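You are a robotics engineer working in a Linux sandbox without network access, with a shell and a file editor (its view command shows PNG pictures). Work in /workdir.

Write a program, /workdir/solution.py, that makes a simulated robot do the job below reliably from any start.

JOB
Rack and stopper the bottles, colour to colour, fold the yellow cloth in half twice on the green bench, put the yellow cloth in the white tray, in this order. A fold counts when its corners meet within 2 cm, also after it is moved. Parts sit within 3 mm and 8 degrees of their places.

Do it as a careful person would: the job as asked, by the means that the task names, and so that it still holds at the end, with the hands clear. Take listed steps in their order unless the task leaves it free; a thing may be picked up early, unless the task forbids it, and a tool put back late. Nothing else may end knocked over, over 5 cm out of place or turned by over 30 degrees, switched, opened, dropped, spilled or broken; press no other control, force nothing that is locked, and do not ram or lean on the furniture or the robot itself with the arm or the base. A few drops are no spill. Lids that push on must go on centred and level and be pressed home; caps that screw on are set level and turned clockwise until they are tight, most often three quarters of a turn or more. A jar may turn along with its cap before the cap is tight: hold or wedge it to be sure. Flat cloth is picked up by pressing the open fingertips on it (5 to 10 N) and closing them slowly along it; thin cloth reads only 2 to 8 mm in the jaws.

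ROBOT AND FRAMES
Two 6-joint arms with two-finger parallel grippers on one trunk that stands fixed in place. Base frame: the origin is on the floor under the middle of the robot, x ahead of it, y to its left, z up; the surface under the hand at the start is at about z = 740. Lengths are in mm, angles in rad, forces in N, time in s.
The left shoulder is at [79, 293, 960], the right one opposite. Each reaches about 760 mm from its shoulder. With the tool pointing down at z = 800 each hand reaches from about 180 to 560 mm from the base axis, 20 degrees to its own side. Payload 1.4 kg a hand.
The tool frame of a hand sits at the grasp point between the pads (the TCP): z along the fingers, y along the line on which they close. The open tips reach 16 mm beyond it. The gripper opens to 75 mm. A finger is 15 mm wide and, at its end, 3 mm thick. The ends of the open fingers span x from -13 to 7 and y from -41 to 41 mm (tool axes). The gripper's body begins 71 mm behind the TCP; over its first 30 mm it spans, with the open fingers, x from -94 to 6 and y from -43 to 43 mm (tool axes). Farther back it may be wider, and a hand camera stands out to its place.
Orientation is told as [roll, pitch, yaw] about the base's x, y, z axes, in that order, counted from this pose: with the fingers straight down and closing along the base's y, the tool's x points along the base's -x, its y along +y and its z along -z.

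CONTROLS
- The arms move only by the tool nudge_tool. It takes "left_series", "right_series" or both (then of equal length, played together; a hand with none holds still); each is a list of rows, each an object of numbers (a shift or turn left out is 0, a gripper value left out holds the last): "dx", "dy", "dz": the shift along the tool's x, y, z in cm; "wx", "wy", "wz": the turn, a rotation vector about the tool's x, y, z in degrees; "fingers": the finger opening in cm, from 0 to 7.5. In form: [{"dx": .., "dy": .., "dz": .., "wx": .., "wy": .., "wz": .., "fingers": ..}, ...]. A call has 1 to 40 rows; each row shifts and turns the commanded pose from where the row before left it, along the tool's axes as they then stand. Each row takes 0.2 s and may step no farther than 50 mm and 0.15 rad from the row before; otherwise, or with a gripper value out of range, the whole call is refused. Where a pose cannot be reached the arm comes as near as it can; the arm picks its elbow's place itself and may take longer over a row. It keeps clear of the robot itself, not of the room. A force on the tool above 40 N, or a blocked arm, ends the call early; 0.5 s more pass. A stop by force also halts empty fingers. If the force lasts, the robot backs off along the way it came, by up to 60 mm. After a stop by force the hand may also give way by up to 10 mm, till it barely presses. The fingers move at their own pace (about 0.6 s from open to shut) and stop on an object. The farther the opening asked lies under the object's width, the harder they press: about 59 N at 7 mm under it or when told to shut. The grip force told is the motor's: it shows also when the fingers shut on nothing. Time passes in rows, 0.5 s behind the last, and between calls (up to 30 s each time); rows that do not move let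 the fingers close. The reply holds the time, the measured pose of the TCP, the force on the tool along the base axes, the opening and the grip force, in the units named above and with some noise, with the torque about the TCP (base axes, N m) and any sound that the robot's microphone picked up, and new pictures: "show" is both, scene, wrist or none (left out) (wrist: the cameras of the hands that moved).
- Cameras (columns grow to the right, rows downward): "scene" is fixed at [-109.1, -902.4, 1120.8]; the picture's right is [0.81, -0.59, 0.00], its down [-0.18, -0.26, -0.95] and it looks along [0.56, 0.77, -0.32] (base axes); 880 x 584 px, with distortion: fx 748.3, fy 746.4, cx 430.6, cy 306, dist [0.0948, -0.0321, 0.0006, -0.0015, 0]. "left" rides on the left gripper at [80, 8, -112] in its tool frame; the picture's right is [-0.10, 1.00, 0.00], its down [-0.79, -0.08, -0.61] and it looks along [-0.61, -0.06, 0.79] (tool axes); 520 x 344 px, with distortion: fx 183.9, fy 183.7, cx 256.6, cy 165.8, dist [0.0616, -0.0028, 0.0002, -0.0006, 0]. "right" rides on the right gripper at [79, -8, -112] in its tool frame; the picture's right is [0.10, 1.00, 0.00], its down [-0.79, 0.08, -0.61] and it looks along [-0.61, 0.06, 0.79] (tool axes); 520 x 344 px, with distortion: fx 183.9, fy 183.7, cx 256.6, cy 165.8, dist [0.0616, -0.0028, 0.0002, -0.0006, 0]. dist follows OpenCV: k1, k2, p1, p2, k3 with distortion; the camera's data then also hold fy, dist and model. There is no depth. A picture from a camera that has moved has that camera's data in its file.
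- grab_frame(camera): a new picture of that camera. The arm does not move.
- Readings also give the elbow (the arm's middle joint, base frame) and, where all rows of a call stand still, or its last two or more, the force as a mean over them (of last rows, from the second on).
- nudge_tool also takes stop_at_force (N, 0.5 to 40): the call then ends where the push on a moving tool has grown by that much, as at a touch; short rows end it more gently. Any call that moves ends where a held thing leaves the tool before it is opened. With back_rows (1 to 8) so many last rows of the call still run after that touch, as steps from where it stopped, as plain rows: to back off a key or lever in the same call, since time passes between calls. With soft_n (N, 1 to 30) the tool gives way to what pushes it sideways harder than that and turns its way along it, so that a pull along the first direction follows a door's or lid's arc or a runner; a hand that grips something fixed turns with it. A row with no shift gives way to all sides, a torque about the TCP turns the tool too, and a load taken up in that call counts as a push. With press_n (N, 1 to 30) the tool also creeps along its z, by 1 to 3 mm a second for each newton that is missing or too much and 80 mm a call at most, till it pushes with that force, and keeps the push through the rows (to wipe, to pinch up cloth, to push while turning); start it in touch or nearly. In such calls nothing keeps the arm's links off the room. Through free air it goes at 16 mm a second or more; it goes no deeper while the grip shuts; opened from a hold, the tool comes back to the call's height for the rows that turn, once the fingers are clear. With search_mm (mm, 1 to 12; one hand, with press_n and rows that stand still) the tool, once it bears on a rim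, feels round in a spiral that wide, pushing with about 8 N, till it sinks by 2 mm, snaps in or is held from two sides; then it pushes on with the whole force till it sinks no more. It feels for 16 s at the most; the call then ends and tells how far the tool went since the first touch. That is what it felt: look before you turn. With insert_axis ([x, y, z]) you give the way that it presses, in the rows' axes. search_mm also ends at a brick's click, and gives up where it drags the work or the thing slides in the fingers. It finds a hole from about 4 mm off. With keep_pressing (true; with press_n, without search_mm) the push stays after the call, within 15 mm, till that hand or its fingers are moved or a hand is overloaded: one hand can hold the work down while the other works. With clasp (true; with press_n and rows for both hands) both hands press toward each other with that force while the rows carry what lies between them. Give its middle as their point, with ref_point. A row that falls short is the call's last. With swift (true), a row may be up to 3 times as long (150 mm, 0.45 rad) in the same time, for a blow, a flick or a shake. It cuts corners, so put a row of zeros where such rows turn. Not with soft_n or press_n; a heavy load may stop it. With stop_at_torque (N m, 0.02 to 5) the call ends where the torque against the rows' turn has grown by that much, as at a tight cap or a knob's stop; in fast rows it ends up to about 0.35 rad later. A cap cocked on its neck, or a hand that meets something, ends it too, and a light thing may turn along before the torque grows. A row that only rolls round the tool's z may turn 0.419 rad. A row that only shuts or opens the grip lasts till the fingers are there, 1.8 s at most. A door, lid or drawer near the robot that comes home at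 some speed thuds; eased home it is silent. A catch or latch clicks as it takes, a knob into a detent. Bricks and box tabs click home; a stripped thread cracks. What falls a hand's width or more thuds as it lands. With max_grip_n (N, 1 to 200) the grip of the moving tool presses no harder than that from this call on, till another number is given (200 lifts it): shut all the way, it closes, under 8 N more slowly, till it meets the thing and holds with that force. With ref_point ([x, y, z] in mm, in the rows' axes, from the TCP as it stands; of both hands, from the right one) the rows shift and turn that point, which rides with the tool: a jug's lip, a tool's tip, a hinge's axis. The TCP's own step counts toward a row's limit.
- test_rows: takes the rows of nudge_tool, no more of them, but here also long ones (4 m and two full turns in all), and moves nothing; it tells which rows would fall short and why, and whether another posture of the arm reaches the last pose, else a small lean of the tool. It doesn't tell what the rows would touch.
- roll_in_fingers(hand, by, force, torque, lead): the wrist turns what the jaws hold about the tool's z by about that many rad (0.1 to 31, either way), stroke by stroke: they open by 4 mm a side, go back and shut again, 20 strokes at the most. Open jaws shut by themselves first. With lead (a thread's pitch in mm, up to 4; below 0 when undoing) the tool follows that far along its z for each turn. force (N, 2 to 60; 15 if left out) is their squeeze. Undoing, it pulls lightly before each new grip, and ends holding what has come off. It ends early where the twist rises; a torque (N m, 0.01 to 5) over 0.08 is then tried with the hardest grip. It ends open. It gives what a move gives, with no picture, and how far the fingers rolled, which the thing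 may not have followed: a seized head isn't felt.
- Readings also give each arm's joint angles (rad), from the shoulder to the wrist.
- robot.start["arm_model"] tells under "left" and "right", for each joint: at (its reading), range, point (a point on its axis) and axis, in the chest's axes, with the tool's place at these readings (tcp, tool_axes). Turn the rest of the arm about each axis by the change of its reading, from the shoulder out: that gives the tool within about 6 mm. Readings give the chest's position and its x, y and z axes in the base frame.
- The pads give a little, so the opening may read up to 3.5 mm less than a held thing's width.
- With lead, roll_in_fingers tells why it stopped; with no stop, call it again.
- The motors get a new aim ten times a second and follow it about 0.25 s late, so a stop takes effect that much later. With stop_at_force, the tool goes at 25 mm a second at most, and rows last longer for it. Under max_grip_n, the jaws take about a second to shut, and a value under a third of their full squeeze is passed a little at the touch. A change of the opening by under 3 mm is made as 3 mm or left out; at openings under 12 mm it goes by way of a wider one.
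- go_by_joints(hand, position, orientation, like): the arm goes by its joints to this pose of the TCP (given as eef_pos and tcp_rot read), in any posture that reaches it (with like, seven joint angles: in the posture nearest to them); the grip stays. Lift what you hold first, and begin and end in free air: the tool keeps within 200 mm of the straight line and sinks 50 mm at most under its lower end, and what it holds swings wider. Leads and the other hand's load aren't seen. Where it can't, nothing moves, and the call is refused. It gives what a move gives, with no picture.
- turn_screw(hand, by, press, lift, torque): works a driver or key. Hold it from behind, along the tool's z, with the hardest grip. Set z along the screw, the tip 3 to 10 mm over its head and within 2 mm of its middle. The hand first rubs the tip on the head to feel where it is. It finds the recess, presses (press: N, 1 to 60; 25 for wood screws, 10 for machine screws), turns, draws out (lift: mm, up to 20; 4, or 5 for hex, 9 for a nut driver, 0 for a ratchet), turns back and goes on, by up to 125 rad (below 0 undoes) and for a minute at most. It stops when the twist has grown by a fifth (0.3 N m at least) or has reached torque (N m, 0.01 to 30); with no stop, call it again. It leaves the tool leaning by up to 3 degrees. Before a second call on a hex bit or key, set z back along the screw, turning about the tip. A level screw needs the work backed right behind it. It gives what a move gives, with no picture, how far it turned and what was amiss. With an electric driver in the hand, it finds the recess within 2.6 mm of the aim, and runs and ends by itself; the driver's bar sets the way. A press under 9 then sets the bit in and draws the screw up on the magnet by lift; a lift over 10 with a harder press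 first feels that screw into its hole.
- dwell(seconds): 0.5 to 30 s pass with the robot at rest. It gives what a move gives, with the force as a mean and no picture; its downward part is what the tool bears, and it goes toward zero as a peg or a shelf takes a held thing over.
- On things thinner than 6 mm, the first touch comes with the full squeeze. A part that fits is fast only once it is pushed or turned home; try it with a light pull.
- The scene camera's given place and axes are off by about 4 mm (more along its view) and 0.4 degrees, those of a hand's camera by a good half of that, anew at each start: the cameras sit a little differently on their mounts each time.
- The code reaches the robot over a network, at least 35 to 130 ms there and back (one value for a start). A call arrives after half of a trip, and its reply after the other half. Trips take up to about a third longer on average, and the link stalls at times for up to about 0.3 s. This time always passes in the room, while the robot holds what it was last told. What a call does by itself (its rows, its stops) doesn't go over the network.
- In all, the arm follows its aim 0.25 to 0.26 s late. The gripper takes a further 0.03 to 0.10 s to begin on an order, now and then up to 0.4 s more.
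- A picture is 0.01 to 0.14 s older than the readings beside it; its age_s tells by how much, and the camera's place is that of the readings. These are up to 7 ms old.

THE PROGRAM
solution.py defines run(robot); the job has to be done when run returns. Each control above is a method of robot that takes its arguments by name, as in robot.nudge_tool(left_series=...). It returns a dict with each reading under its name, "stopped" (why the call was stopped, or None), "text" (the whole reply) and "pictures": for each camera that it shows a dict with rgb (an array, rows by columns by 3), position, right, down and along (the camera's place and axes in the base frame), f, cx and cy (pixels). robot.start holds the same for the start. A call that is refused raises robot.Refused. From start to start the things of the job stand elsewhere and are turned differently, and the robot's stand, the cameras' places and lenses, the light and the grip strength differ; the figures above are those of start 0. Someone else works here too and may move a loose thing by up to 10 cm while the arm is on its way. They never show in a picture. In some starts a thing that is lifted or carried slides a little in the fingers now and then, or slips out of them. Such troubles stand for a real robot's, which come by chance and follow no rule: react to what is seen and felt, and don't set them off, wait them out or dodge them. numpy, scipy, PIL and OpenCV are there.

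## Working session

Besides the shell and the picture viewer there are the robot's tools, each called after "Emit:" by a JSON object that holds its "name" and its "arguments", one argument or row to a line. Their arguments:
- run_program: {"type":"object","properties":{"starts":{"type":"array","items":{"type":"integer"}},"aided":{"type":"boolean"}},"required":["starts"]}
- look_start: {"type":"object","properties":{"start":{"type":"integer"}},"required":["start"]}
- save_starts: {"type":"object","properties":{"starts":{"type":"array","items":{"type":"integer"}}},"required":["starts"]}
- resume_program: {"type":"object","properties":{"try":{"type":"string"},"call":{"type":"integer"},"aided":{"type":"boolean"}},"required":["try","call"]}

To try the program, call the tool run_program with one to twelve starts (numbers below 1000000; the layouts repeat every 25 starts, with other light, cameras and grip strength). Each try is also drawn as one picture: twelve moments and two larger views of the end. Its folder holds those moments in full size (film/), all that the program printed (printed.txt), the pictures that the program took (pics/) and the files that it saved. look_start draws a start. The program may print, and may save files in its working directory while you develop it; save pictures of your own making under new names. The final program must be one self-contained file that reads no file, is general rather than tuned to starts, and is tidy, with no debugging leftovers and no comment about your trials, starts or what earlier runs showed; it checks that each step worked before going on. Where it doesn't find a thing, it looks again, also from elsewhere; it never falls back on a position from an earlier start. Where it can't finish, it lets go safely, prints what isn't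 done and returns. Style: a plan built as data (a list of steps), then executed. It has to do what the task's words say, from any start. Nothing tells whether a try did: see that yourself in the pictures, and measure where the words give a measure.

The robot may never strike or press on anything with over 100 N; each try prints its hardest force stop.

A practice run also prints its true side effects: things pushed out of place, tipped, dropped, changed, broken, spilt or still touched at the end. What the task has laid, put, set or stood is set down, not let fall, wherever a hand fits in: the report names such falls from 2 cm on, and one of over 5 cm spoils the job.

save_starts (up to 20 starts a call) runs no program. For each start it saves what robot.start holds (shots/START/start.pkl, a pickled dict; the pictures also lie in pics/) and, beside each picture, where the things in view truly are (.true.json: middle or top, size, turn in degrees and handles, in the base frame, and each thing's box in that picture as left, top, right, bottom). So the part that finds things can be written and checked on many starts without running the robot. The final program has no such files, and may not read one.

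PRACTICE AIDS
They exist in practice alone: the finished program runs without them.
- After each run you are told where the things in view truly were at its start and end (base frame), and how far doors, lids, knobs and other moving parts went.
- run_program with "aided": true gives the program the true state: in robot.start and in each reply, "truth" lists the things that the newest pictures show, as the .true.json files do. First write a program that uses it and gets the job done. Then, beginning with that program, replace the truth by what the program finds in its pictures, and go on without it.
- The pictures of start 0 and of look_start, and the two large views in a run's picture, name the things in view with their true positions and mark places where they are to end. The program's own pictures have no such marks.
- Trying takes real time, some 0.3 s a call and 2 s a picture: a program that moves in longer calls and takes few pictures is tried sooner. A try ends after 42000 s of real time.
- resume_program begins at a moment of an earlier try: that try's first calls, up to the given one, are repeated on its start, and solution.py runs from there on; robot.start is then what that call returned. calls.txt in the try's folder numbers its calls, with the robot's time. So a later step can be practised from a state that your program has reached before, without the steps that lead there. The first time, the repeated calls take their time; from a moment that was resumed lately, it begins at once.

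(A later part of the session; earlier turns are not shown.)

```bash
cd /workdir/dev; cat m1_base.py m2_vision.py
```

```text
"""Rack and stopper three bottles, fold a cloth twice and lay it in a tray."""
import cv2
import numpy as np
from scipy.ndimage import gaussian_filter1d, map_coordinates
from scipy.spatial.transform import Rotation

BENCH = 740.0
UP = np.array([0.0, 0.0, 1.0])
FINGERS_DOWN = np.diag([-1.0, 1.0, -1.0])
SIDES = ("left", "right")
COLOURS = ("red", "blue", "black")


class Trouble(Exception):
    """A step did not work out."""


# ---------------------------------------------------------------- geometry

def turn(vector):
    return cv2.Rodrigues(np.array(vector, float))[0]


def turn_of(matrix):
    return Rotation.from_matrix(matrix).as_rotvec()


def pose(position, axes=np.eye(3)):
    frame = np.eye(4)
    frame[:3, :3], frame[:3, 3] = axes, position
    return frame


def inverse(frame):
    return pose(-frame[:3, :3].T @ frame[:3, 3], frame[:3, :3].T)


def apply(frame, points):
    return np.asarray(points, float) @ frame[:3, :3].T + frame[:3, 3]


def shifted(frame, shift, rotation=(0, 0, 0)):
    """The frame moved, and turned about its own origin, in the outer axes."""
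    return pose(frame[:3, 3] + shift, turn(rotation) @ frame[:3, :3])


def gap(a, b):
    """Shift and turn that lead from frame a to frame b."""
    return np.r_[b[:3, 3] - a[:3, 3], turn_of(b[:3, :3] @ a[:3, :3].T)]


def unit(vectors):
    return vectors / np.maximum(np.linalg.norm(vectors, axis=-1, keepdims=True), 1e-9)


def bearing(vector):
    return float(np.degrees(np.arctan2(vector[1], vector[0])))


def aim(tilt, heading):
    """Tool axes with the fingers leaning toward a heading; they close level, across it."""
    return turn(UP * np.radians(heading)) @ turn([0, -np.radians(tilt), 0]) @ FINGERS_DOWN


def circle(radius, height, angles):
    return np.c_[radius * np.cos(angles), radius * np.sin(angles), np.full(len(angles), height)]


def line(a, b, step=30.0, rows=None):
    """Poses from a to b, about a step apart, that ease in and out."""
    way = gap(a, b)
    length = max(np.linalg.norm(way[:3]), 300 * np.linalg.norm(way[3:]))
    rows = rows or int(np.ceil(1.3 * length / step)) + 1
    time = np.arange(1, rows + 1) / rows
    share = 0.4 * time + 0.6 * time * time * (3 - 2 * time)
    return [shifted(a, s * way[:3], s * way[3:]) for s in share]


# ---------------------------------------------------------------- arms

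class Arm:
    """One arm: its joints, what its readings are off by, and how it trails its command."""

    JOINTS = [0, 1, 3, 4, 5, 6]
    OFFSET, SAG, BASE, SLACK, MOUNT = slice(0, 6), slice(6, 9), slice(9, 15), slice(15, 21), slice(21, 27)
    SPREAD = np.r_[np.radians([1.5, 2, 2, 4, 2.5, 2.5]), np.radians([0.7, 0.7, 0.7]),
                   5, 5, 6, np.radians([0.7, 0.7, 0.3]),
                   1.2, 1.2, 1.2, np.radians([0.3, 0.3, 0.3]),
                   1.5, 1.5, 1.5, np.radians([0.2, 0.2, 0.2])]
    STIFFNESS = np.array([80e3, 80e3, 80e3, 40e3, 10e3, 10e3])
    FRICTION = np.radians([0.28, 0.75, 0.75, 0.55, 0.35, 0.35])

    def __init__(self, side, start):
        model = start["arm_model"][side]
        chest = pose(start["chest position"], np.array(start["chest axes"]).T)
        self.side = side
        self.home = np.array(model["at"])[self.JOINTS]
        self.range = np.array(model["range"])[self.JOINTS]
        self.points = apply(chest, np.array(model["point"])[self.JOINTS])
        self.axes = unit(np.array(model["axis"])[self.JOINTS] @ chest[:3, :3].T)
        self.tool = chest @ pose(model["tcp"], Rotation.from_matrix(np.array(model["tool_axes"]).T).as_matrix())
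        self.base = self.points[0]
        self.error = np.zeros(len(self.SPREAD))
        # The readings are nearly right in position in the middle of the reach, whatever the joints' offsets.
        middle = pose(self.base + [400, 0, -100], FINGERS_DOWN)
        self.trim = np.c_[self.jacobian(self.solve(middle, self.home)[0])[1][:3],
                          np.cross(np.eye(3), middle[:3, 3] - self.base).T]
        self.lag = np.array([-self.FRICTION, self.FRICTION])
        self.take(start)
        self.command = self.read
        self.lead = np.zeros(6)
        self.adrift = False
        self.push = self.push_wanted = 0.0
        self.load = None

    def take(self, reply):
        side = self.side
        self.q = np.array(reply[side + "_joint angles"])[self.JOINTS]
        self.read = pose(reply[side + "_eef_pos"],
                         Rotation.from_euler("xyz", reply[side + "_tcp_rot"]).as_matrix() @ FINGERS_DOWN)
        self.q = self.solve(self.read, self.q)[0]
        self.width = reply[side + "_grip_width"]
        self.force = np.array(reply[side + "_contact_force"])

    def chain(self, q):
        """The tool's pose at these joint angles, and each joint's point and axis."""
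        frame, points, axes = np.eye(4), [], []
        for point, axis, angle in zip(self.points, self.axes, q - self.home):
            points.append(frame[:3, :3] @ point + frame[:3, 3])
            axes.append(frame[:3, :3] @ axis)
            rotation = turn(axis * angle)
            frame = frame @ pose(point - rotation @ point, rotation)
        return frame @ self.tool, np.array(points), np.array(axes)

    def jacobian(self, q):
        tool, points, axes = self.chain(q)
        return tool, np.vstack([np.cross(axes, tool[:3, 3] - points).T, axes.T])

    def solve(self, goal, q):
        """Joint angles that read as this pose, and how far they fall short."""
        weight = np.array([1, 1, 1, 200, 200, 200])
        for _ in range(40):
            tool, jacobian = self.jacobian(q)
            miss = gap(tool, goal) * weight
            if np.linalg.norm(miss) < 0.02:
                break
            jacobian = jacobian * weight[:, None]
            change = jacobian.T @ np.linalg.solve(jacobian @ jacobian.T + 20 * np.eye(6), miss)
            q = np.clip(q + change * min(1, 0.3 / np.abs(change).max()), *self.range.T)
        return q, np.linalg.norm(miss)

    def truly(self, q, error=None):
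        """Where the tool truly is when the joints read q."""
        error = self.error if error is None else error
        tool, points, _ = self.chain(q)
        outward = unit((points[3] - self.base) * [1, 1, 0])
        levers = np.array([(points[3] - points[1]) / 400, (points[2] - points[3]) / 250,
                           (points[3] - tool[:3, 3]) / 150]) @ outward
        sag = np.r_[0, levers * error[self.SAG], 0, 0]
        tool = self.chain(q + error[self.OFFSET] + sag)[0]
        base, slack = error[self.BASE], error[self.SLACK]
        trim = self.trim @ np.r_[error[self.OFFSET], base[3:]]
        tool = pose(self.base + base[:3] - trim, turn(base[3:])) @ pose(-self.base) @ tool
        return shifted(tool, slack[:3], slack[3:])

    @property
    def pose(self):
        return self.truly(self.q)

    def joints_for(self, goal, q=None):
        """Joint readings at which the tool truly has this pose, and how far they fall short."""
        q, miss = self.q if q is None else q, 0.0
        for _ in range(3):
            q, miss = self.solve(self.chain(q)[0] @ inverse(self.truly(q)) @ goal, q)
        return q, miss

    def room(self, goal):
        """How far, in degrees, the joints stay from their limits and from a stretched elbow."""
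        seed = self.home.copy()
        seed[0] = self.axes[0, 2] * np.radians(self.heading_to(goal[:3, 3]))
        q, miss = self.joints_for(goal, seed)
        if miss > 1:
            return -miss
        return float(np.degrees(min(np.min(q - self.range[:, 0]), np.min(self.range[:, 1] - q), q[2] - 0.35)))

    def heading_to(self, point):
        return bearing(np.asarray(point)[:2] - self.base[:2])

    def rows_to(self, postures, leads):
        """Rows for nudge_tool that command these postures, with the push changing evenly to the one wanted."""
        rows, command = [], self.command
        pushes = np.linspace(self.push, self.push_wanted, len(postures) + 1)[1:]
        self.push = self.push_wanted
        for q, lead, push in zip(postures, leads, pushes):
            goal = self.chain(q + lead - push * self.jacobian(q)[1][2] / self.STIFFNESS)[0]
            step = inverse(command) @ goal
            shift, rotation = step[:3, 3], turn_of(step[:3, :3])
            excess = max(np.linalg.norm(shift) / 49, np.linalg.norm(rotation) / 0.147, 1)
            shift, rotation = shift / excess, rotation / excess
            command = command @ pose(shift, turn(rotation))
            rows.append(dict(zip(("dx", "dy", "dz", "wx", "wy", "wz"),
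                                 map(float, np.r_[shift / 10, np.degrees(rotation)]))))
        self.command = command
        return rows

    def plan(self, path):
        """Postures along a path, each with the lead that makes up for the joints' friction."""
        postures, leads, q, lead = [], [], self.q, self.lead
        for goal in path:
            last, (q, miss) = q, self.joints_for(goal, q)
            if miss > 2 or q[2] < min(0.45, last[2]):
                raise Trouble(f"the {self.side} arm cannot reach {goal[:3, 3].round()}")
            share = np.minimum(np.abs(q - last) / np.radians(0.15), 1)
            lead = lead + share * (np.where(q > last, self.lag[1], self.lag[0]) - lead)
            postures.append(q)
            leads.append(lead)
        return postures, leads

    def stretch(self):
        """How far each joint's command lies beyond its reading."""
        return self.solve(self.command, self.q)[0] - self.q

    def learn(self, motion):
        """Note how the joints trailed in a free move that ended with this motion."""
        if self.adrift:
            self.command, self.adrift = self.chain(self.q + self.lead)[0], False
        stretch = self.stretch()
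        for joint in np.flatnonzero(np.abs(motion) > np.radians(0.4)):
            way = int(motion[joint] > 0)
            change = np.clip(stretch[joint] - self.lag[way, joint], -0.012, 0.012)
            self.lag[way, joint] += 0.5 * change
            self.lag[1 - way, joint] += 0.15 * change


# ---------------------------------------------------------------- pictures

FINGER_TIP = np.array([[6, 0, 16], [6, 3, 16], [-8, 0, 16], [6, 8, -15], [6, 0, -15], [-24, 0, -15]])
FINGER_ROOT = np.array([[6, 8, -15], [6, 0, -15], [-24, 0, -15], [6, 24, -50], [6, 27, -66], [6, 0, -66],
                        [-88, 0, -66]])
PALM = np.array([[8, -64, -60], [8, 64, -60], [8, -45, -105], [8, 45, -105], [-30, -45, -150], [-30, 45, -150]])
EDGE_WEIGHTS = {"red": (1, -0.6, -0.6), "blue": (-1, -0.1, 0.8), "black": (-0.4, -0.4, -0.3),
                "white": (1.5, -1.6, 0.1)}
BENCH_COLOUR = np.array([127.0, 150.0, 135.0])


def ramp(values, low, high):
    return np.clip((values - low) / (high - low), 0, 1)


def sample(image, pixels):
    return map_coordinates(image, [pixels[..., 1], pixels[..., 0]], order=1, mode="nearest")


class View:
    """A picture, the pose of its camera and what of it the grippers hide."""

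    def __init__(self, picture):
        axes = np.column_stack([picture["right"], picture["down"], picture["along"]])
        self.given = pose(picture["position"], Rotation.from_matrix(axes).as_matrix())
        self.camera = self.given
        self.focal = np.array([picture["f"], picture.get("fy", picture["f"])])
        self.centre = np.array([picture["cx"], picture["cy"]])
        self.distortion = np.array(picture.get("dist", np.zeros(5)), float)
        self.rgb = self.balanced(np.asarray(picture["rgb"], np.float32))
        self.hidden = np.zeros(self.rgb.shape[:2], np.uint8)
        red, green, blue = cv2.GaussianBlur(self.rgb, (0, 0), 0.6).transpose(2, 0, 1)
        total = red + green + blue + 30
        self.shares = {
            "red": ramp((red - np.maximum(green, blue) - abs(green - blue)) / total, 0.05, 0.13),
            "blue": ramp((blue - np.maximum(red, green)) / total, 0.025, 0.08),
            "yellow": ramp((np.minimum(red, green) - blue) / total, 0.07, 0.13) * (red > 0.95 * green),
        }
        plain = 1 - np.maximum(self.shares["red"], self.shares["blue"])
        self.shares["black"] = ramp(np.maximum(np.maximum(red, green), blue), 95, 73) * plain
        self.shares["white"] = (ramp((green - red) / total, 0.038, 0.018) * ramp(green, 70, 100)
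                                * plain * (1 - self.shares["yellow"]))

    @staticmethod
    def balanced(rgb):
        """The picture with its brightness and colour cast set by the green bench."""
        red, green, blue = rgb.transpose(2, 0, 1)
        bench = (green > 1.07 * red) & (green > 1.04 * blue) & (green > 70)
        if bench.mean() < 0.02:
            return rgb
        return rgb * np.clip(BENCH_COLOUR / np.median(rgb[bench], axis=0), 0.7, 1.45).astype(np.float32)

    @property
    def eye(self):
        return self.camera[:3, 3]

    def project(self, points, camera=None):
        camera = self.camera if camera is None else camera
        local = (np.asarray(points, float) - camera[:3, 3]) @ camera[:3, :3]
        depth = np.maximum(local[..., 2], 1.0)
        x, y = local[..., 0] / depth, local[..., 1] / depth
        k1, k2, p1, p2, k3 = self.distortion
        square = np.minimum(x * x + y * y, 4.0)
        radial = 1 + square * (k1 + square * (k2 + square * k3))
        return np.stack([x * radial + 2 * p1 * x * y + p2 * (square + 2 * x * x),
                         y * radial + 2 * p2 * x * y + p1 * (square + 2 * y * y)], -1) * self.focal + self.centre

    def rays(self, pixels):
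        matrix = np.array([[self.focal[0], 0, self.centre[0]], [0, self.focal[1], self.centre[1]], [0, 0, 1]])
        flat = cv2.undistortPoints(np.asarray(pixels, float).reshape(-1, 1, 2), matrix, self.distortion)
        return np.c_[flat.reshape(-1, 2), np.ones(len(flat))] @ self.camera[:3, :3].T

    def on_plane(self, pixels, height):
        rays = self.rays(pixels)
        return self.eye + rays * ((height - self.eye[2]) / np.minimum(rays[:, 2], -1e-3))[:, None]

    def hide(self, points, margin=2):
        """Mark the convex hull of these points as hidden."""
        points = points[(points - self.eye) @ self.camera[:3, 2] > 10]
        if len(points) > 2:
            hull = cv2.convexHull(np.clip(self.project(points), -4000, 4000).round().astype(np.int32))
            cv2.fillConvexPoly(self.hidden, hull, 1)
            cv2.polylines(self.hidden, [hull], True, 1, 2 * margin)

    def hide_gripper(self, tool, width, margin=2):
        for hull in (FINGER_TIP, FINGER_ROOT):
            for side in (-1, 1):
                self.hide(apply(tool, (hull + [0, width / 2, 0]) * [1, side, 1]), margin)
        self.hide(apply(tool, PALM), margin)

    def shows(self, pixels):
        size = np.array(self.hidden.shape[::-1])
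        inside = np.all((pixels > 2) & (pixels < size - 3), axis=-1)
        cells = np.clip(pixels, 0, size - 1).round().astype(int)
        return inside & (self.hidden[cells[..., 1], cells[..., 0]] == 0)

    def edges(self, colour, points, inward, reach):
        """Look across an outline for the colour's edge: its pixels, normals and where there was one."""
        pixels = self.project(points)
        along = unit(self.project(points + 0.2 * np.cross(inward, unit(points - self.eye))) - pixels)
        normals = along[:, ::-1] * [-1, 1]
        normals *= np.sign(np.sum((self.project(points + 0.2 * inward) - pixels) * normals, 1))[:, None]
        steps = np.arange(-reach - 1.5, reach + 1.51, 0.25)
        across = pixels[:, None] + steps[None, :, None] * normals[:, None]
        image = self.rgb @ np.array(EDGE_WEIGHTS[colour], np.float32)
        profile = sum(sample(image, across + k * along[:, None]) for k in (-1, 0, 1)) / 3
        slope = 4 * gaussian_filter1d(profile, 2.6, axis=1, order=1, mode="nearest")
        best, each = np.argmax(slope[:, 6:-6], 1) + 6, np.arange(len(points))
        before, peak, after = slope[each, best - 1], slope[each, best], slope[each, best + 1]
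        offset = steps[best] + 0.125 * np.clip((before - after) / np.minimum(before - 2 * peak + after, -1e-6), -1, 1)
        found = pixels + offset[:, None] * normals
        sharp = (peak > 6) & (peak >= before) & (peak >= after)
        coloured = sample(self.shares[colour], found + 1.5 * normals) > 0.25
        return found, normals, sharp & coloured & self.shows(found)


# ---------------------------------------------------------------- things

RING_OUTER, RING_INNER, RING_FLOOR, RING_TOP = 28.8, 23.35, 10.0, 26.0
BOTTLE_RADIUS, BAND_LOW, BAND_HIGH, BOTTLE_SHOULDER, BOTTLE_TOP, NECK_RADIUS = 22.3, 20.0, 30.1, 42.0, 78.0, 8.5
HEAD_RADIUS, HEAD_LOW, HEAD_HIGH, STOPPER_TOP = 8.25, 13.4, 28.2, 42.0
TRAY_HALF, TRAY_RIM, TRAY_FLOOR = np.array([135.0, 120.0]), 24.0, 4.0
WORK_AREA = np.array([[300.0, -650.0], [720.0, 600.0]])


class Thing:
    """A rigid thing on the bench; place is the x, y, z of its foot and its turn about z."""

    SOLIDS = {"ring": [(RING_OUTER, RING_TOP)], "stopper": [(HEAD_RADIUS, HEAD_HIGH), (2.5, STOPPER_TOP)],
              "bottle": [(BOTTLE_RADIUS, BOTTLE_SHOULDER), (NECK_RADIUS, BOTTLE_TOP)], "tray": []}
    LEVEL = {"ring": RING_TOP, "bottle": 25.0, "stopper": 21.0, "tray": 15.0}

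    def __init__(self, kind, colour):
        self.kind, self.colour = kind, colour
        self.name = f"{colour} {kind}"
        self.place = np.array([0, 0, BENCH + (TRAY_FLOOR if kind in ("bottle", "stopper") else 0), 0.0])
        self.known = self.seen = self.held = False
        self.seat = self.guest = None
        self.sightings = 0

    @property
    def foot(self):
        return self.place[:3].copy()

    @property
    def frame(self):
        return pose(self.place[:3], turn(UP * self.place[3]))

    def outline(self, eye):
        """Points on the edges of its colour as seen from eye, and the way into the colour, in its frame."""
        return joined(self.tray_edges(eye) if self.kind == "tray" else self.round_edges(eye), eye)

    def round_edges(self, eye):
        distance, toward = np.hypot(eye[0], eye[1]), np.arctan2(eye[1], eye[0])
        angles = np.radians(np.arange(-176, 180, 16 if self.kind == "stopper" else 8))
        facing = np.cos(angles)

        def arc(radius, height, where, outward, upward):
            radial = circle(1, 0, toward + angles[where])
            return radial * radius + UP * height, np.cross(UP, radial), outward * radial + upward * UP

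        def flanks(radius, low, high):
            half = np.arccos(min(radius / distance, 1))
            radial = circle(1, 0, toward + np.repeat([-half, half], 4))
            return radial * radius + np.tile(np.linspace(low + 3, high - 3, 4), 2)[:, None] * UP, UP, -radial

        if self.kind == "bottle":
            near = facing > BOTTLE_RADIUS / distance + 0.12
            return [arc(BOTTLE_RADIUS, BAND_LOW, near, 0, 1), arc(BOTTLE_RADIUS, BAND_HIGH, near, 0, -1)]
        if self.kind == "stopper":
            return [arc(HEAD_RADIUS, HEAD_LOW, facing > HEAD_RADIUS / distance + 0.1, -1, 1),
                    arc(HEAD_RADIUS, HEAD_HIGH, (facing < 0) & (facing > -0.8), -1, -1),
                    flanks(HEAD_RADIUS, HEAD_LOW, HEAD_HIGH)]
        near = facing - RING_OUTER / distance
        pieces = [arc(RING_OUTER, RING_FLOOR, near > 0.05, -1, 1), arc(RING_OUTER, RING_TOP, near < -0.05, -1, -1)]
        if distance > 2.5 * RING_OUTER:
            pieces.append(flanks(RING_OUTER, RING_FLOOR, RING_TOP))
        if self.guest is None:
            for height, other in ((RING_TOP, RING_FLOOR), (RING_FLOOR, RING_TOP)):
                rim = circle(RING_INNER, height, toward + angles)
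                through = eye + (rim - eye) * (other - eye[2]) / (height - eye[2])
                pieces.append(arc(RING_INNER, height, np.hypot(*through.T[:2]) < RING_INNER - 1.5, 1, 0))
        return pieces

    @staticmethod
    def tray_edges(eye):
        pieces = []
        for axis in (0, 1):
            for side in (-1, 1):
                outward, along = side * np.eye(3)[axis], np.eye(3)[1 - axis]
                stations = np.linspace(-1, 1, 16)[:, None] * (TRAY_HALF[1 - axis] - 20)
                if eye @ outward - TRAY_HALF[axis] < 0.35 * eye[2]:
                    pieces.append((outward * TRAY_HALF[axis] + stations * along + UP * TRAY_RIM, along, -outward))
        return pieces

    def hides(self, points, eye, frame=None):
        """Which of these points lie behind it."""
        back = inverse(self.frame if frame is None else frame)
        eye, covered = apply(back, eye), np.zeros(len(points), bool)
        rays = apply(back, points) - eye
        square = np.sum(rays[:, :2] ** 2, 1) + 1e-9
        nearest = -(rays[:, :2] @ eye[:2]) / square
        miss = np.sum((eye[:2] + nearest[:, None] * rays[:, :2]) ** 2, 1)
        for radius, top in self.SOLIDS[self.kind]:
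            half = np.sqrt(np.maximum((radius + 0.7) ** 2 - miss, 0) / square)
            enter, leave = np.maximum(nearest - half, 0), np.minimum(nearest + half, 1)
            heights = eye[2] + np.array([enter, leave]) * rays[:, 2]
            covered |= (enter < leave) & (heights.min(0) < top + 0.7) & (heights.max(0) > 0)
        return covered


class Load:
    """A thing in the fingers and its pose in the tool frame."""

    def __init__(self, thing, frame):
        self.thing, self.frame = thing, frame
        self.cover = np.diag(np.square([0.5, 0.5, 0.5, 0.008, 0.012, 0.008]))
        self.seen = self.slid = False


def finger_outline(width, eye):
    """Points on the outline of both fingertips in the tool frame, and the way into the fingers."""
    depths, pieces = np.linspace(12, -6, 7), []
    edges = [(np.c_[np.full(7, 6.7), np.linspace(2.8, 6.0, 7), depths], (0, 0.15, -1), (0, -1, 0)),
             (np.c_[np.linspace(-8.0, -22.2, 7), np.zeros(7), depths], (-0.7, 0, -1), (0, 1, 0)),
             (np.array([[5.7, 1.2, 16], [5.7, 1.8, 16]]), (0, 1, 0), (-1, 0, 0))]
    for points, along, hint in edges:
        for mirror in np.array([[1, 1, 1], [1, -1, 1]]):
            pieces.append(((points + [0, width / 2, 0]) * mirror, along * mirror, hint * mirror))
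    return joined(pieces, eye)


def joined(pieces, eye):
    """One outline from pieces of points, their direction and a hint at the inner side."""
    points, along, hint = (np.vstack([np.broadcast_to(piece[k], piece[0].shape) for piece in pieces])
                           for k in range(3))
    inward = unit(np.cross(along, points - eye))
    return points, inward * np.sign(np.sum(inward * hint, 1))[:, None]


def match(view, thing, points, inward, shifts, least=0.6):
    """How well the outline, moved by each shift, parts the thing's colour from the rest; 0 to 1."""
    depth = max(9.0 if thing.kind == "tray" else 2.2, 1.3 * np.linalg.norm(points.mean(0) - view.eye) / view.focal[0])
    inner, outer = (view.project(points + side * depth * inward + shifts[:, None]) for side in (1, -1))
    shown = view.shows(inner) & view.shows(outer)
    share = view.shares[thing.colour]
    contrast = (sample(share, inner) * (1 - sample(share, outer))) * shown
    return contrast.sum(1) / np.maximum(shown.sum(1), least * len(points))


def grid(reach, step):
    steps = np.arange(-reach, reach + step / 2, step)
    x, y = np.meshgrid(steps, steps)
    return np.c_[x.ravel(), y.ravel(), np.zeros(x.size)]
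```

```bash
cd /workdir/dev; cat m3_world.py m4_motion.py
```

```text
# ---------------------------------------------------------------- the world as estimated

class World:
    """A Kalman filter over the arms' errors and the things' places, fed by the hands' pictures."""

    EDGE_NOISE = 0.45

    def __init__(self, arms):
        self.arms = arms
        self.things = {thing.name: thing for thing in
                       [Thing(kind, colour) for kind in ("ring", "bottle", "stopper") for colour in COLOURS]
                       + [Thing("tray", "white")]}
        self.state = np.concatenate([arm.error for arm in arms.values()]
                                    + [thing.place for thing in self.things.values()])
        self.cover = np.eye(len(self.state))
        self.slots, start = {}, 0
        for arm in arms.values():
            slot = self.slots[arm] = np.arange(start, start + len(arm.error))
            arm.error = self.state[start:slot[-1] + 1]
            self.cover[slot, slot] = arm.SPREAD ** 2
            start += len(slot)
        for thing in self.things.values():
            self.slots[thing] = np.arange(start, start + 4)
            thing.place = self.state[start:start + 4]
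            start += 4
        self.last = {arm: arm.read for arm in arms.values()}
        self.mounted = set()

    def __getitem__(self, name):
        return self.things[name]

    def put(self, thing, place, spread, height_spread=0.3):
        """Forget what was known of a thing's place and assume this one."""
        slot = self.slots[thing]
        thing.place[:len(place)] = place
        self.cover[slot, :] = self.cover[:, slot] = 0
        self.cover[slot, slot] = np.square([spread, spread, height_spread, 0.3])
        thing.known = True

    def age(self, arm):
        """The play in an arm changes as it moves; things may creep a little."""
        way = gap(self.last[arm], arm.read)
        self.last[arm] = arm.read
        kept = 0.99 * np.exp(-(np.linalg.norm(way[:3]) + 200 * np.linalg.norm(way[3:])) / 120)
        slot = self.slots[arm][arm.SLACK]
        self.state[slot] *= kept
        self.cover[slot, :] *= kept
        self.cover[:, slot] *= kept
        self.cover[slot, slot] += (1 - kept ** 2) * arm.SPREAD[arm.SLACK] ** 2
        for thing in self.things.values():
            slot = self.slots[thing][:2]
            self.cover[slot, slot] += (0.1 if thing.seat is None else 0.3) ** 2

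    @staticmethod
    def camera(arm, view, error=None):
        mount = (arm.error if error is None else error)[arm.MOUNT]
        return arm.truly(arm.q, error) @ shifted(inverse(arm.read) @ view.given, mount[:3], mount[3:])

    def slopes(self, arm, place_of):
        """How a pose that depends on the arm's errors changes with the state."""
        here, slopes = place_of(arm.error), np.zeros((6, len(self.state)))
        for k, spread in enumerate(arm.SPREAD):
            error = arm.error.copy()
            error[k] += 0.01 * spread
            slopes[:, self.slots[arm][k]] = gap(here, place_of(error)) / (0.01 * spread)
        return slopes

    @staticmethod
    def pixel_slopes(view, points, normals):
        """How the pixels of these points move along the normals as the points move."""
        pixels = view.project(points)
        return np.column_stack([np.sum((view.project(points + 0.01 * axis) - pixels) * normals, 1) / 0.01
                                for axis in np.eye(3)])

    def linearise(self, view, camera_slopes, thing, local, pixels, normals):
        points = apply(thing.frame, local)
        pull = self.pixel_slopes(view, points, normals)
        slopes = -np.c_[pull, np.cross(points - view.eye, pull)] @ camera_slopes
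        slopes[:, self.slots[thing]] += np.c_[pull, np.cross(points - thing.foot, pull)[:, 2]]
        return slopes, np.sum((pixels - view.project(points)) * normals, 1)

    def correct(self, prior, slopes, misses, noise):
        """One Gauss-Newton step from the prior state; returns the covariance that it leaves."""
        slopes, misses = slopes / noise[:, None], misses / noise
        cover = np.linalg.solve(np.eye(len(prior)) + self.cover @ slopes.T @ slopes, self.cover)
        self.state[:] = prior + cover @ slopes.T @ (misses + slopes @ (self.state - prior))
        return (cover + cover.T) / 2

    def touch(self, arm, point, height, noise=1.0):
        """Take in that this point of the tool rests at a known height."""
        self.age(arm)
        slopes = self.slopes(arm, lambda error: arm.truly(arm.q, error) @ pose(point))[2:3]
        miss = np.array([height - apply(arm.pose, point)[2]])
        self.cover = self.correct(self.state.copy(), slopes, miss, np.array([noise]))

    def outline(self, view, thing, frame=None):
        """The thing's outline in the base frame, without what other things hide."""
        frame = thing.frame if frame is None else frame
        local, inward = thing.outline(apply(inverse(frame), view.eye))
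        points = apply(frame, local)
        clear = np.ones(len(points), bool)
        for other in self.things.values():
            if other is not thing and other.known and not other.held and other is not thing.seat:
                clear &= ~other.hides(points, view.eye)
        for arm in self.arms.values():
            if arm.load and arm.load.thing is not thing:
                clear &= ~arm.load.thing.hides(points, view.eye, arm.pose @ arm.load.frame)
        return points[clear], inward[clear] @ frame[:3, :3].T

    def search_near(self, view, thing, reach):
        """The best place near the one assumed, its score, and what share of the outline is in sight."""
        points, inward = self.outline(view, thing)
        shown = np.sum(view.shows(view.project(points)))
        if shown < (10 if thing.kind == "stopper" else 18):
            return thing.place, 0.0, 0.0
        shifts = grid(reach, max(1.0, reach / 12))
        scores = match(view, thing, points, inward, shifts, 0.8 * shown / len(points))
        best = np.argmax(scores - 0.1 * np.linalg.norm(shifts, axis=1) / reach)
        whole = len(thing.outline(apply(inverse(thing.frame), view.eye))[0])
        return thing.place + np.r_[shifts[best], 0], scores[best], shown / whole

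    def search_all(self, view, thing):
        """The best place anywhere on the bench, and its score."""
        rows, columns = np.nonzero((view.shares[thing.colour] > 0.6) & (view.hidden == 0))
        best = (thing.place.copy(), 0.0)
        if len(rows) < 8:
            return best
        spots = view.on_plane(np.c_[columns, rows], thing.place[2] + thing.LEVEL[thing.kind])[:, :2]
        spots = spots[np.all((spots > WORK_AREA[0]) & (spots < WORK_AREA[1]), axis=1)]
        tray = thing.kind == "tray"
        spots = spots[np.linalg.norm(spots - view.eye[:2], axis=1) < 450]
        if thing.known:
            spots = spots[np.linalg.norm(spots - thing.place[:2], axis=1) < (330 if tray else 160)]
        cells, counts = np.unique(np.round(spots / (70 if tray else 30)), axis=0, return_counts=True)
        shifts = grid(36, 4) if tray else grid(30, 1.5)
        for cell in cells[counts >= (60 if tray else 4)]:
            for angle in np.radians(np.arange(-90, 90, 6)) if tray else [0.0]:
                frame = pose(np.r_[cell * (70 if tray else 30), thing.place[2]], turn(UP * angle))
                local, inward = thing.outline(apply(inverse(frame), view.eye))
                pick = slice(None, None, 1 if thing.kind == "stopper" else 2)
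                scores = match(view, thing, apply(frame, local[pick]), inward[pick] @ frame[:3, :3].T, shifts)
                for other in self.things.values():
                    if other is not thing and other.known and not other.held and other.colour == thing.colour:
                        apart = other.SOLIDS[other.kind][0][0] + thing.SOLIDS[thing.kind][0][0] + 6
                        scores[np.linalg.norm((frame[:3, 3] + shifts - other.foot)[:, :2], axis=1) < apart] = 0
                if scores.max() > best[1]:
                    best = np.r_[frame[:3, 3] + shifts[scores.argmax()], angle], scores.max()
        return best

    def sight(self, view, thing, camera_slopes):
        """Where the picture roughly shows the thing, or None; a thing that was moved is placed anew."""
        if thing.known:
            spot = apply(thing.frame, [[0, 0, thing.LEVEL[thing.kind]]] * 2)
            pull = self.pixel_slopes(view, spot, np.eye(2))
            slopes = self.linearise(view, camera_slopes, thing, spot - thing.foot, np.zeros((2, 2)), np.eye(2))[0]
            slopes = np.linalg.pinv(pull[:, :2], 1e-3) @ slopes
            doubt = np.sqrt(np.linalg.eigvalsh(slopes @ self.cover @ slopes.T)[-1])
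            place, score, in_sight = self.search_near(view, thing, np.clip(3 * doubt + 2, 4, 45))
            if score > 0.45:
                return place
            if in_sight < 0.6 or thing.seat is not None:
                return None
        if thing.kind in ("bottle", "stopper") and not self[thing.colour + " ring"].known:
            return None
        place, score = self.search_all(view, thing)
        if score < 0.62:
            return None
        moved = thing.known and thing.kind in ("bottle", "stopper")
        thing.sightings = 0
        self.put(thing, place, 100, 2.0 if moved else 0.3)
        return place

    def observe(self, arm, picture, kinds=("ring", "bottle", "stopper")):
        """Take in a picture of this arm's camera and return its view."""
        self.age(arm)
        view = View(picture)
        if arm not in self.mounted and arm.width > 70:
            self.find_mount(arm, view)
        view.camera = self.camera(arm, view)
        view.hide_gripper(arm.pose, arm.width)
        for other in self.arms.values():
            if other is not arm:
                view.hide_gripper(other.pose, other.width, 6)
        camera_slopes = self.slopes(arm, lambda error: self.camera(arm, view, error))
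        sighted = {}
        for thing in self.things.values():
            thing.seen = False
            place = self.sight(view, thing, camera_slopes) if thing.kind in kinds and not thing.held else None
            if place is not None:
                level = np.array([[0, 0, thing.LEVEL[thing.kind]]] * 2)
                sighted[thing] = level, view.project(level + place[:3]), np.eye(2)
        prior, cover = self.state.copy(), self.cover
        for reaches in ((0, 0), (0, 0), (3, 9), (2, 5), (1.5, 3), (1.5, 2)):
            rows = []
            for thing, rough in sighted.items():
                reach = reaches[thing.kind == "tray"]
                marks = self.marks(view, thing, reach) if reach else rough
                thing.seen = marks is not None
                if thing.seen:
                    slopes, misses = self.linearise(view, camera_slopes, thing, *marks)
                    noise = self.EDGE_NOISE * np.hypot(1, 4 * misses / reach) if reach else np.full(2, 1.5)
                    rows.append((slopes, misses, noise * (1.5 if thing.kind == "tray" else 1)))
            if not rows:
                self.state[:], cover = prior, self.cover
                break
            slopes, misses, noise = (np.concatenate(part) for part in zip(*rows))
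            cover = self.correct(prior, slopes, misses, noise)
            view.camera = self.camera(arm, view)
        self.cover = cover
        view.camera = self.camera(arm, view)
        for thing in sighted:
            thing.sightings += thing.seen
        if arm.load:
            self.find_load(arm, view)
        return view

    def find_mount(self, arm, view):
        """Tell from the fingertips in its picture how the camera sits on the hand."""
        prior, slot = self.state.copy(), self.slots[arm][arm.MOUNT]
        for reach in (6.0, 4.0, 2.0, 1.5):
            view.camera = inverse(arm.pose) @ self.camera(arm, view)
            points, inward = finger_outline(arm.width, view.eye)
            pixels, normals, good = view.edges("black", points, inward, reach)
            pull = self.pixel_slopes(view, points, normals)
            slopes = np.zeros((len(points), len(prior)))
            slopes[:, slot] = -np.c_[pull, np.cross(points - view.eye, pull)]
            misses = np.sum((pixels - view.project(points)) * normals, 1)
            noise = np.where(good, 0.4, 1e3) * np.sqrt(1 + (misses / (0.4 * reach)) ** 2)
            cover = self.correct(prior, slopes, misses, noise)
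        if np.mean(good & (np.abs(misses) < 0.5)) > 0.8:
            self.cover = cover
            self.mounted.add(arm)
        else:
            self.state[:] = prior

    def find_load(self, arm, view):
        """Measure how the held thing sits in the fingers; it may have slid."""
        load, tool = arm.load, arm.pose
        thing, middle = load.thing, UP * load.thing.LEVEL[load.thing.kind]
        centred, best = load.frame @ pose(middle), None
        shifts = grid(12, 0.75)[:, [0, 2, 1]]
        for swing in np.radians([0, -8, 8, -16, 16, -25, 25]):
            frame = shifted(centred, 0, [0, swing, 0])
            points, inward = self.outline(view, thing, tool @ frame @ pose(-middle))
            if len(points):
                scores = match(view, thing, points, inward, shifts @ tool[:3, :3].T)
                scores -= 0.012 * np.linalg.norm(shifts, axis=1) + 0.4 * abs(swing)
                if best is None or scores.max() > best[0]:
                    best = scores.max(), shifted(frame, shifts[scores.argmax()])
        load.seen = load.slid = False
        if best is None or best[0] < 0.25:
            return
        loose = np.diag(np.square([3, 0.3, 3, 0.005, 0.1, 0.005]))
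        for cover in (load.cover + 1e-4 * loose, load.cover + loose):
            frame = best[1]
            for reach in (2.5, 1.5, 1.5, 1.5):
                marks = self.marks(view, thing, reach, tool @ frame @ pose(-middle))
                if marks is None:
                    break
                points = apply(tool @ frame, marks[0] - middle)
                pull = self.pixel_slopes(view, points, marks[2]) @ tool[:3, :3]
                slopes = np.c_[pull, np.cross((marks[0] - middle) @ frame[:3, :3].T, pull)]
                misses = np.sum((marks[1] - view.project(points)) * marks[2], 1)
                noise = self.EDGE_NOISE * np.sqrt(1 + (misses / (0.25 * reach)) ** 2)
                weighted = slopes / noise[:, None]
                after = np.linalg.inv(np.linalg.inv(cover) + weighted.T @ weighted)
                change = after @ weighted.T @ ((misses + slopes @ gap(centred, frame)) / noise)
                frame = shifted(centred, change[:3], change[3:])
            load.seen = marks is not None
            if load.seen and (load.slid or change @ np.linalg.solve(cover, change) < 9):
                load.frame, load.cover = frame @ pose(-middle), after + np.diag(np.square([0.15] * 3 + [0.003] * 3))
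                return
            load.slid = True

    def marks(self, view, thing, reach, frame=None):
        """The edges found for a thing: points in its frame, pixels and normals; None if too few."""
        frame = thing.frame if frame is None else frame
        points, inward = self.outline(view, thing, frame)
        shown = view.shows(view.project(points))
        if shown.sum() < 6:
            return None
        pixels, normals, good = view.edges(thing.colour, points[shown], inward[shown], reach)
        if good.sum() < max(6, 0.45 * shown.sum()):
            return None
        return apply(inverse(frame), points[shown][good]), pixels[good], normals[good]


# ---------------------------------------------------------------- moving and looking

class Cell:
    """The robot with its two arms and what it knows of the bench."""

    def __init__(self, robot):
        self.robot = robot
        self.arms = {side: Arm(side, robot.start) for side in SIDES}
        self.left, self.right = self.arms["left"], self.arms["right"]
        self.world = World(self.arms)
        self.reply = robot.start

    def send(self, rows, **options):
        """Play the rows of each arm; True if they ran to their end."""
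        self.reply = self.robot.nudge_tool(**{arm.side + "_series": series for arm, series in rows.items()},
                                           **options)
        for arm in self.arms.values():
            arm.take(self.reply)
        short = "out of reach" in self.reply["text"]
        astray = any(np.linalg.norm(gap(arm.read, arm.command)[:3]) > 60 for arm in rows)
        if self.reply["stopped"] or short or astray:
            for arm in rows:
                arm.command, arm.lead, arm.adrift = arm.read, np.zeros(6), True
                arm.push = arm.push_wanted = 0.0
        if short or (astray and not self.reply["stopped"]):
            raise Trouble("an arm did not get where it was sent")
        return not self.reply["stopped"]

    def glide(self, paths, fingers=None, free=True, **options):
        """Lead the tools along paths of equal length, one pose to a row."""
        plans = {arm: arm.plan(path) for arm, path in paths.items()}
        starts = {arm: arm.q for arm in paths}
        count = len(next(iter(paths.values())))
        for first in range(0, count, 40):
            rows = {}
            for arm, (postures, leads) in plans.items():
                rows[arm] = arm.rows_to(postures[first:first + 40], leads[first:first + 40])
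                arm.lead = leads[first + len(rows[arm]) - 1]
                if fingers is not None:
                    rows[arm][0]["fingers"] = fingers / 10
            if not self.send(rows, **options):
                return False
        for arm, (postures, _) in plans.items():
            if free:
                arm.learn(postures[-1] - (postures[-4] if count > 3 else starts[arm]))
        return True

    def move_both(self, goals, step=30.0, rows=None, **options):
        rows = rows or max(len(line(arm.pose, goal, step)) for arm, goal in goals.items())
        return self.glide({arm: line(arm.pose, goal, rows=rows) for arm, goal in goals.items()}, **options)

    def park(self, *arms):
        """Lift these hands and take them to their own sides, out of the way."""
        for arm in arms:
            self.rise(arm, BENCH + 170)
        self.move_both({arm: pose([arm.base[0] + 250, 1.05 * arm.base[1], BENCH + 200], aim(15, 0)) for arm in arms},
                       step=40, fingers=75)

    def move(self, arm, *goals, step=30.0, **options):
        path = [arm.pose]
        for goal in goals:
            path += line(path[-1], goal, step)
        return self.glide({arm: path[1:]}, **options)

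    def settle(self, arm, goal, point=(0, 0, 0), tolerance=0.7, tries=6):
        """Coax the joints until this point of the tool is where the goal puts it."""
        for _ in range(tries):
            miss = apply(goal, point) - apply(arm.pose, point)
            if np.linalg.norm(miss * [1, 1, 0.4]) < tolerance and np.linalg.norm(gap(arm.pose, goal)[3:]) < 0.02:
                return True
            twist = gap(arm.pose, goal)[3:]
            weight = np.array([1, 1, 0.5, 40, 40, 25])
            tool, jacobian = arm.jacobian(arm.q)
            jacobian[:3] += np.cross(jacobian[3:].T, tool[:3, :3] @ point).T
            jacobian *= weight[:, None]
            need = np.linalg.solve(jacobian.T @ jacobian + 30 ** 2 * np.eye(6),
                                   jacobian.T @ (np.r_[miss, twist] * weight))
            stretch = arm.stretch()
            lead = np.where(need > 0, np.maximum(stretch, 0.8 * arm.lag[1]), np.minimum(stretch, 0.8 * arm.lag[0]))
            arm.lead = np.where(np.abs(need) > np.radians(0.05), lead, stretch)
            if not self.send({arm: arm.rows_to([arm.q + need / 2, arm.q + need], [arm.lead] * 2)}):
                break
        return False

    def grip(self, arms, opening, rows=2, **options):
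        self.send({arm: [{"fingers": opening / 10}] + [{}] * rows for arm in arms}, **options)

    def look(self, arm, kinds=("ring", "bottle", "stopper")):
        self.send({arm: [{}]}, show="wrist")
        return self.world.observe(arm, self.reply["pictures"][arm.side], kinds)

    def rise(self, arm, height, **options):
        """Go straight up to this height of the tool, if it is lower."""
        if arm.pose[2, 3] < height - 3:
            self.move(arm, shifted(arm.pose, UP * (height - arm.pose[2, 3])), **options)
```

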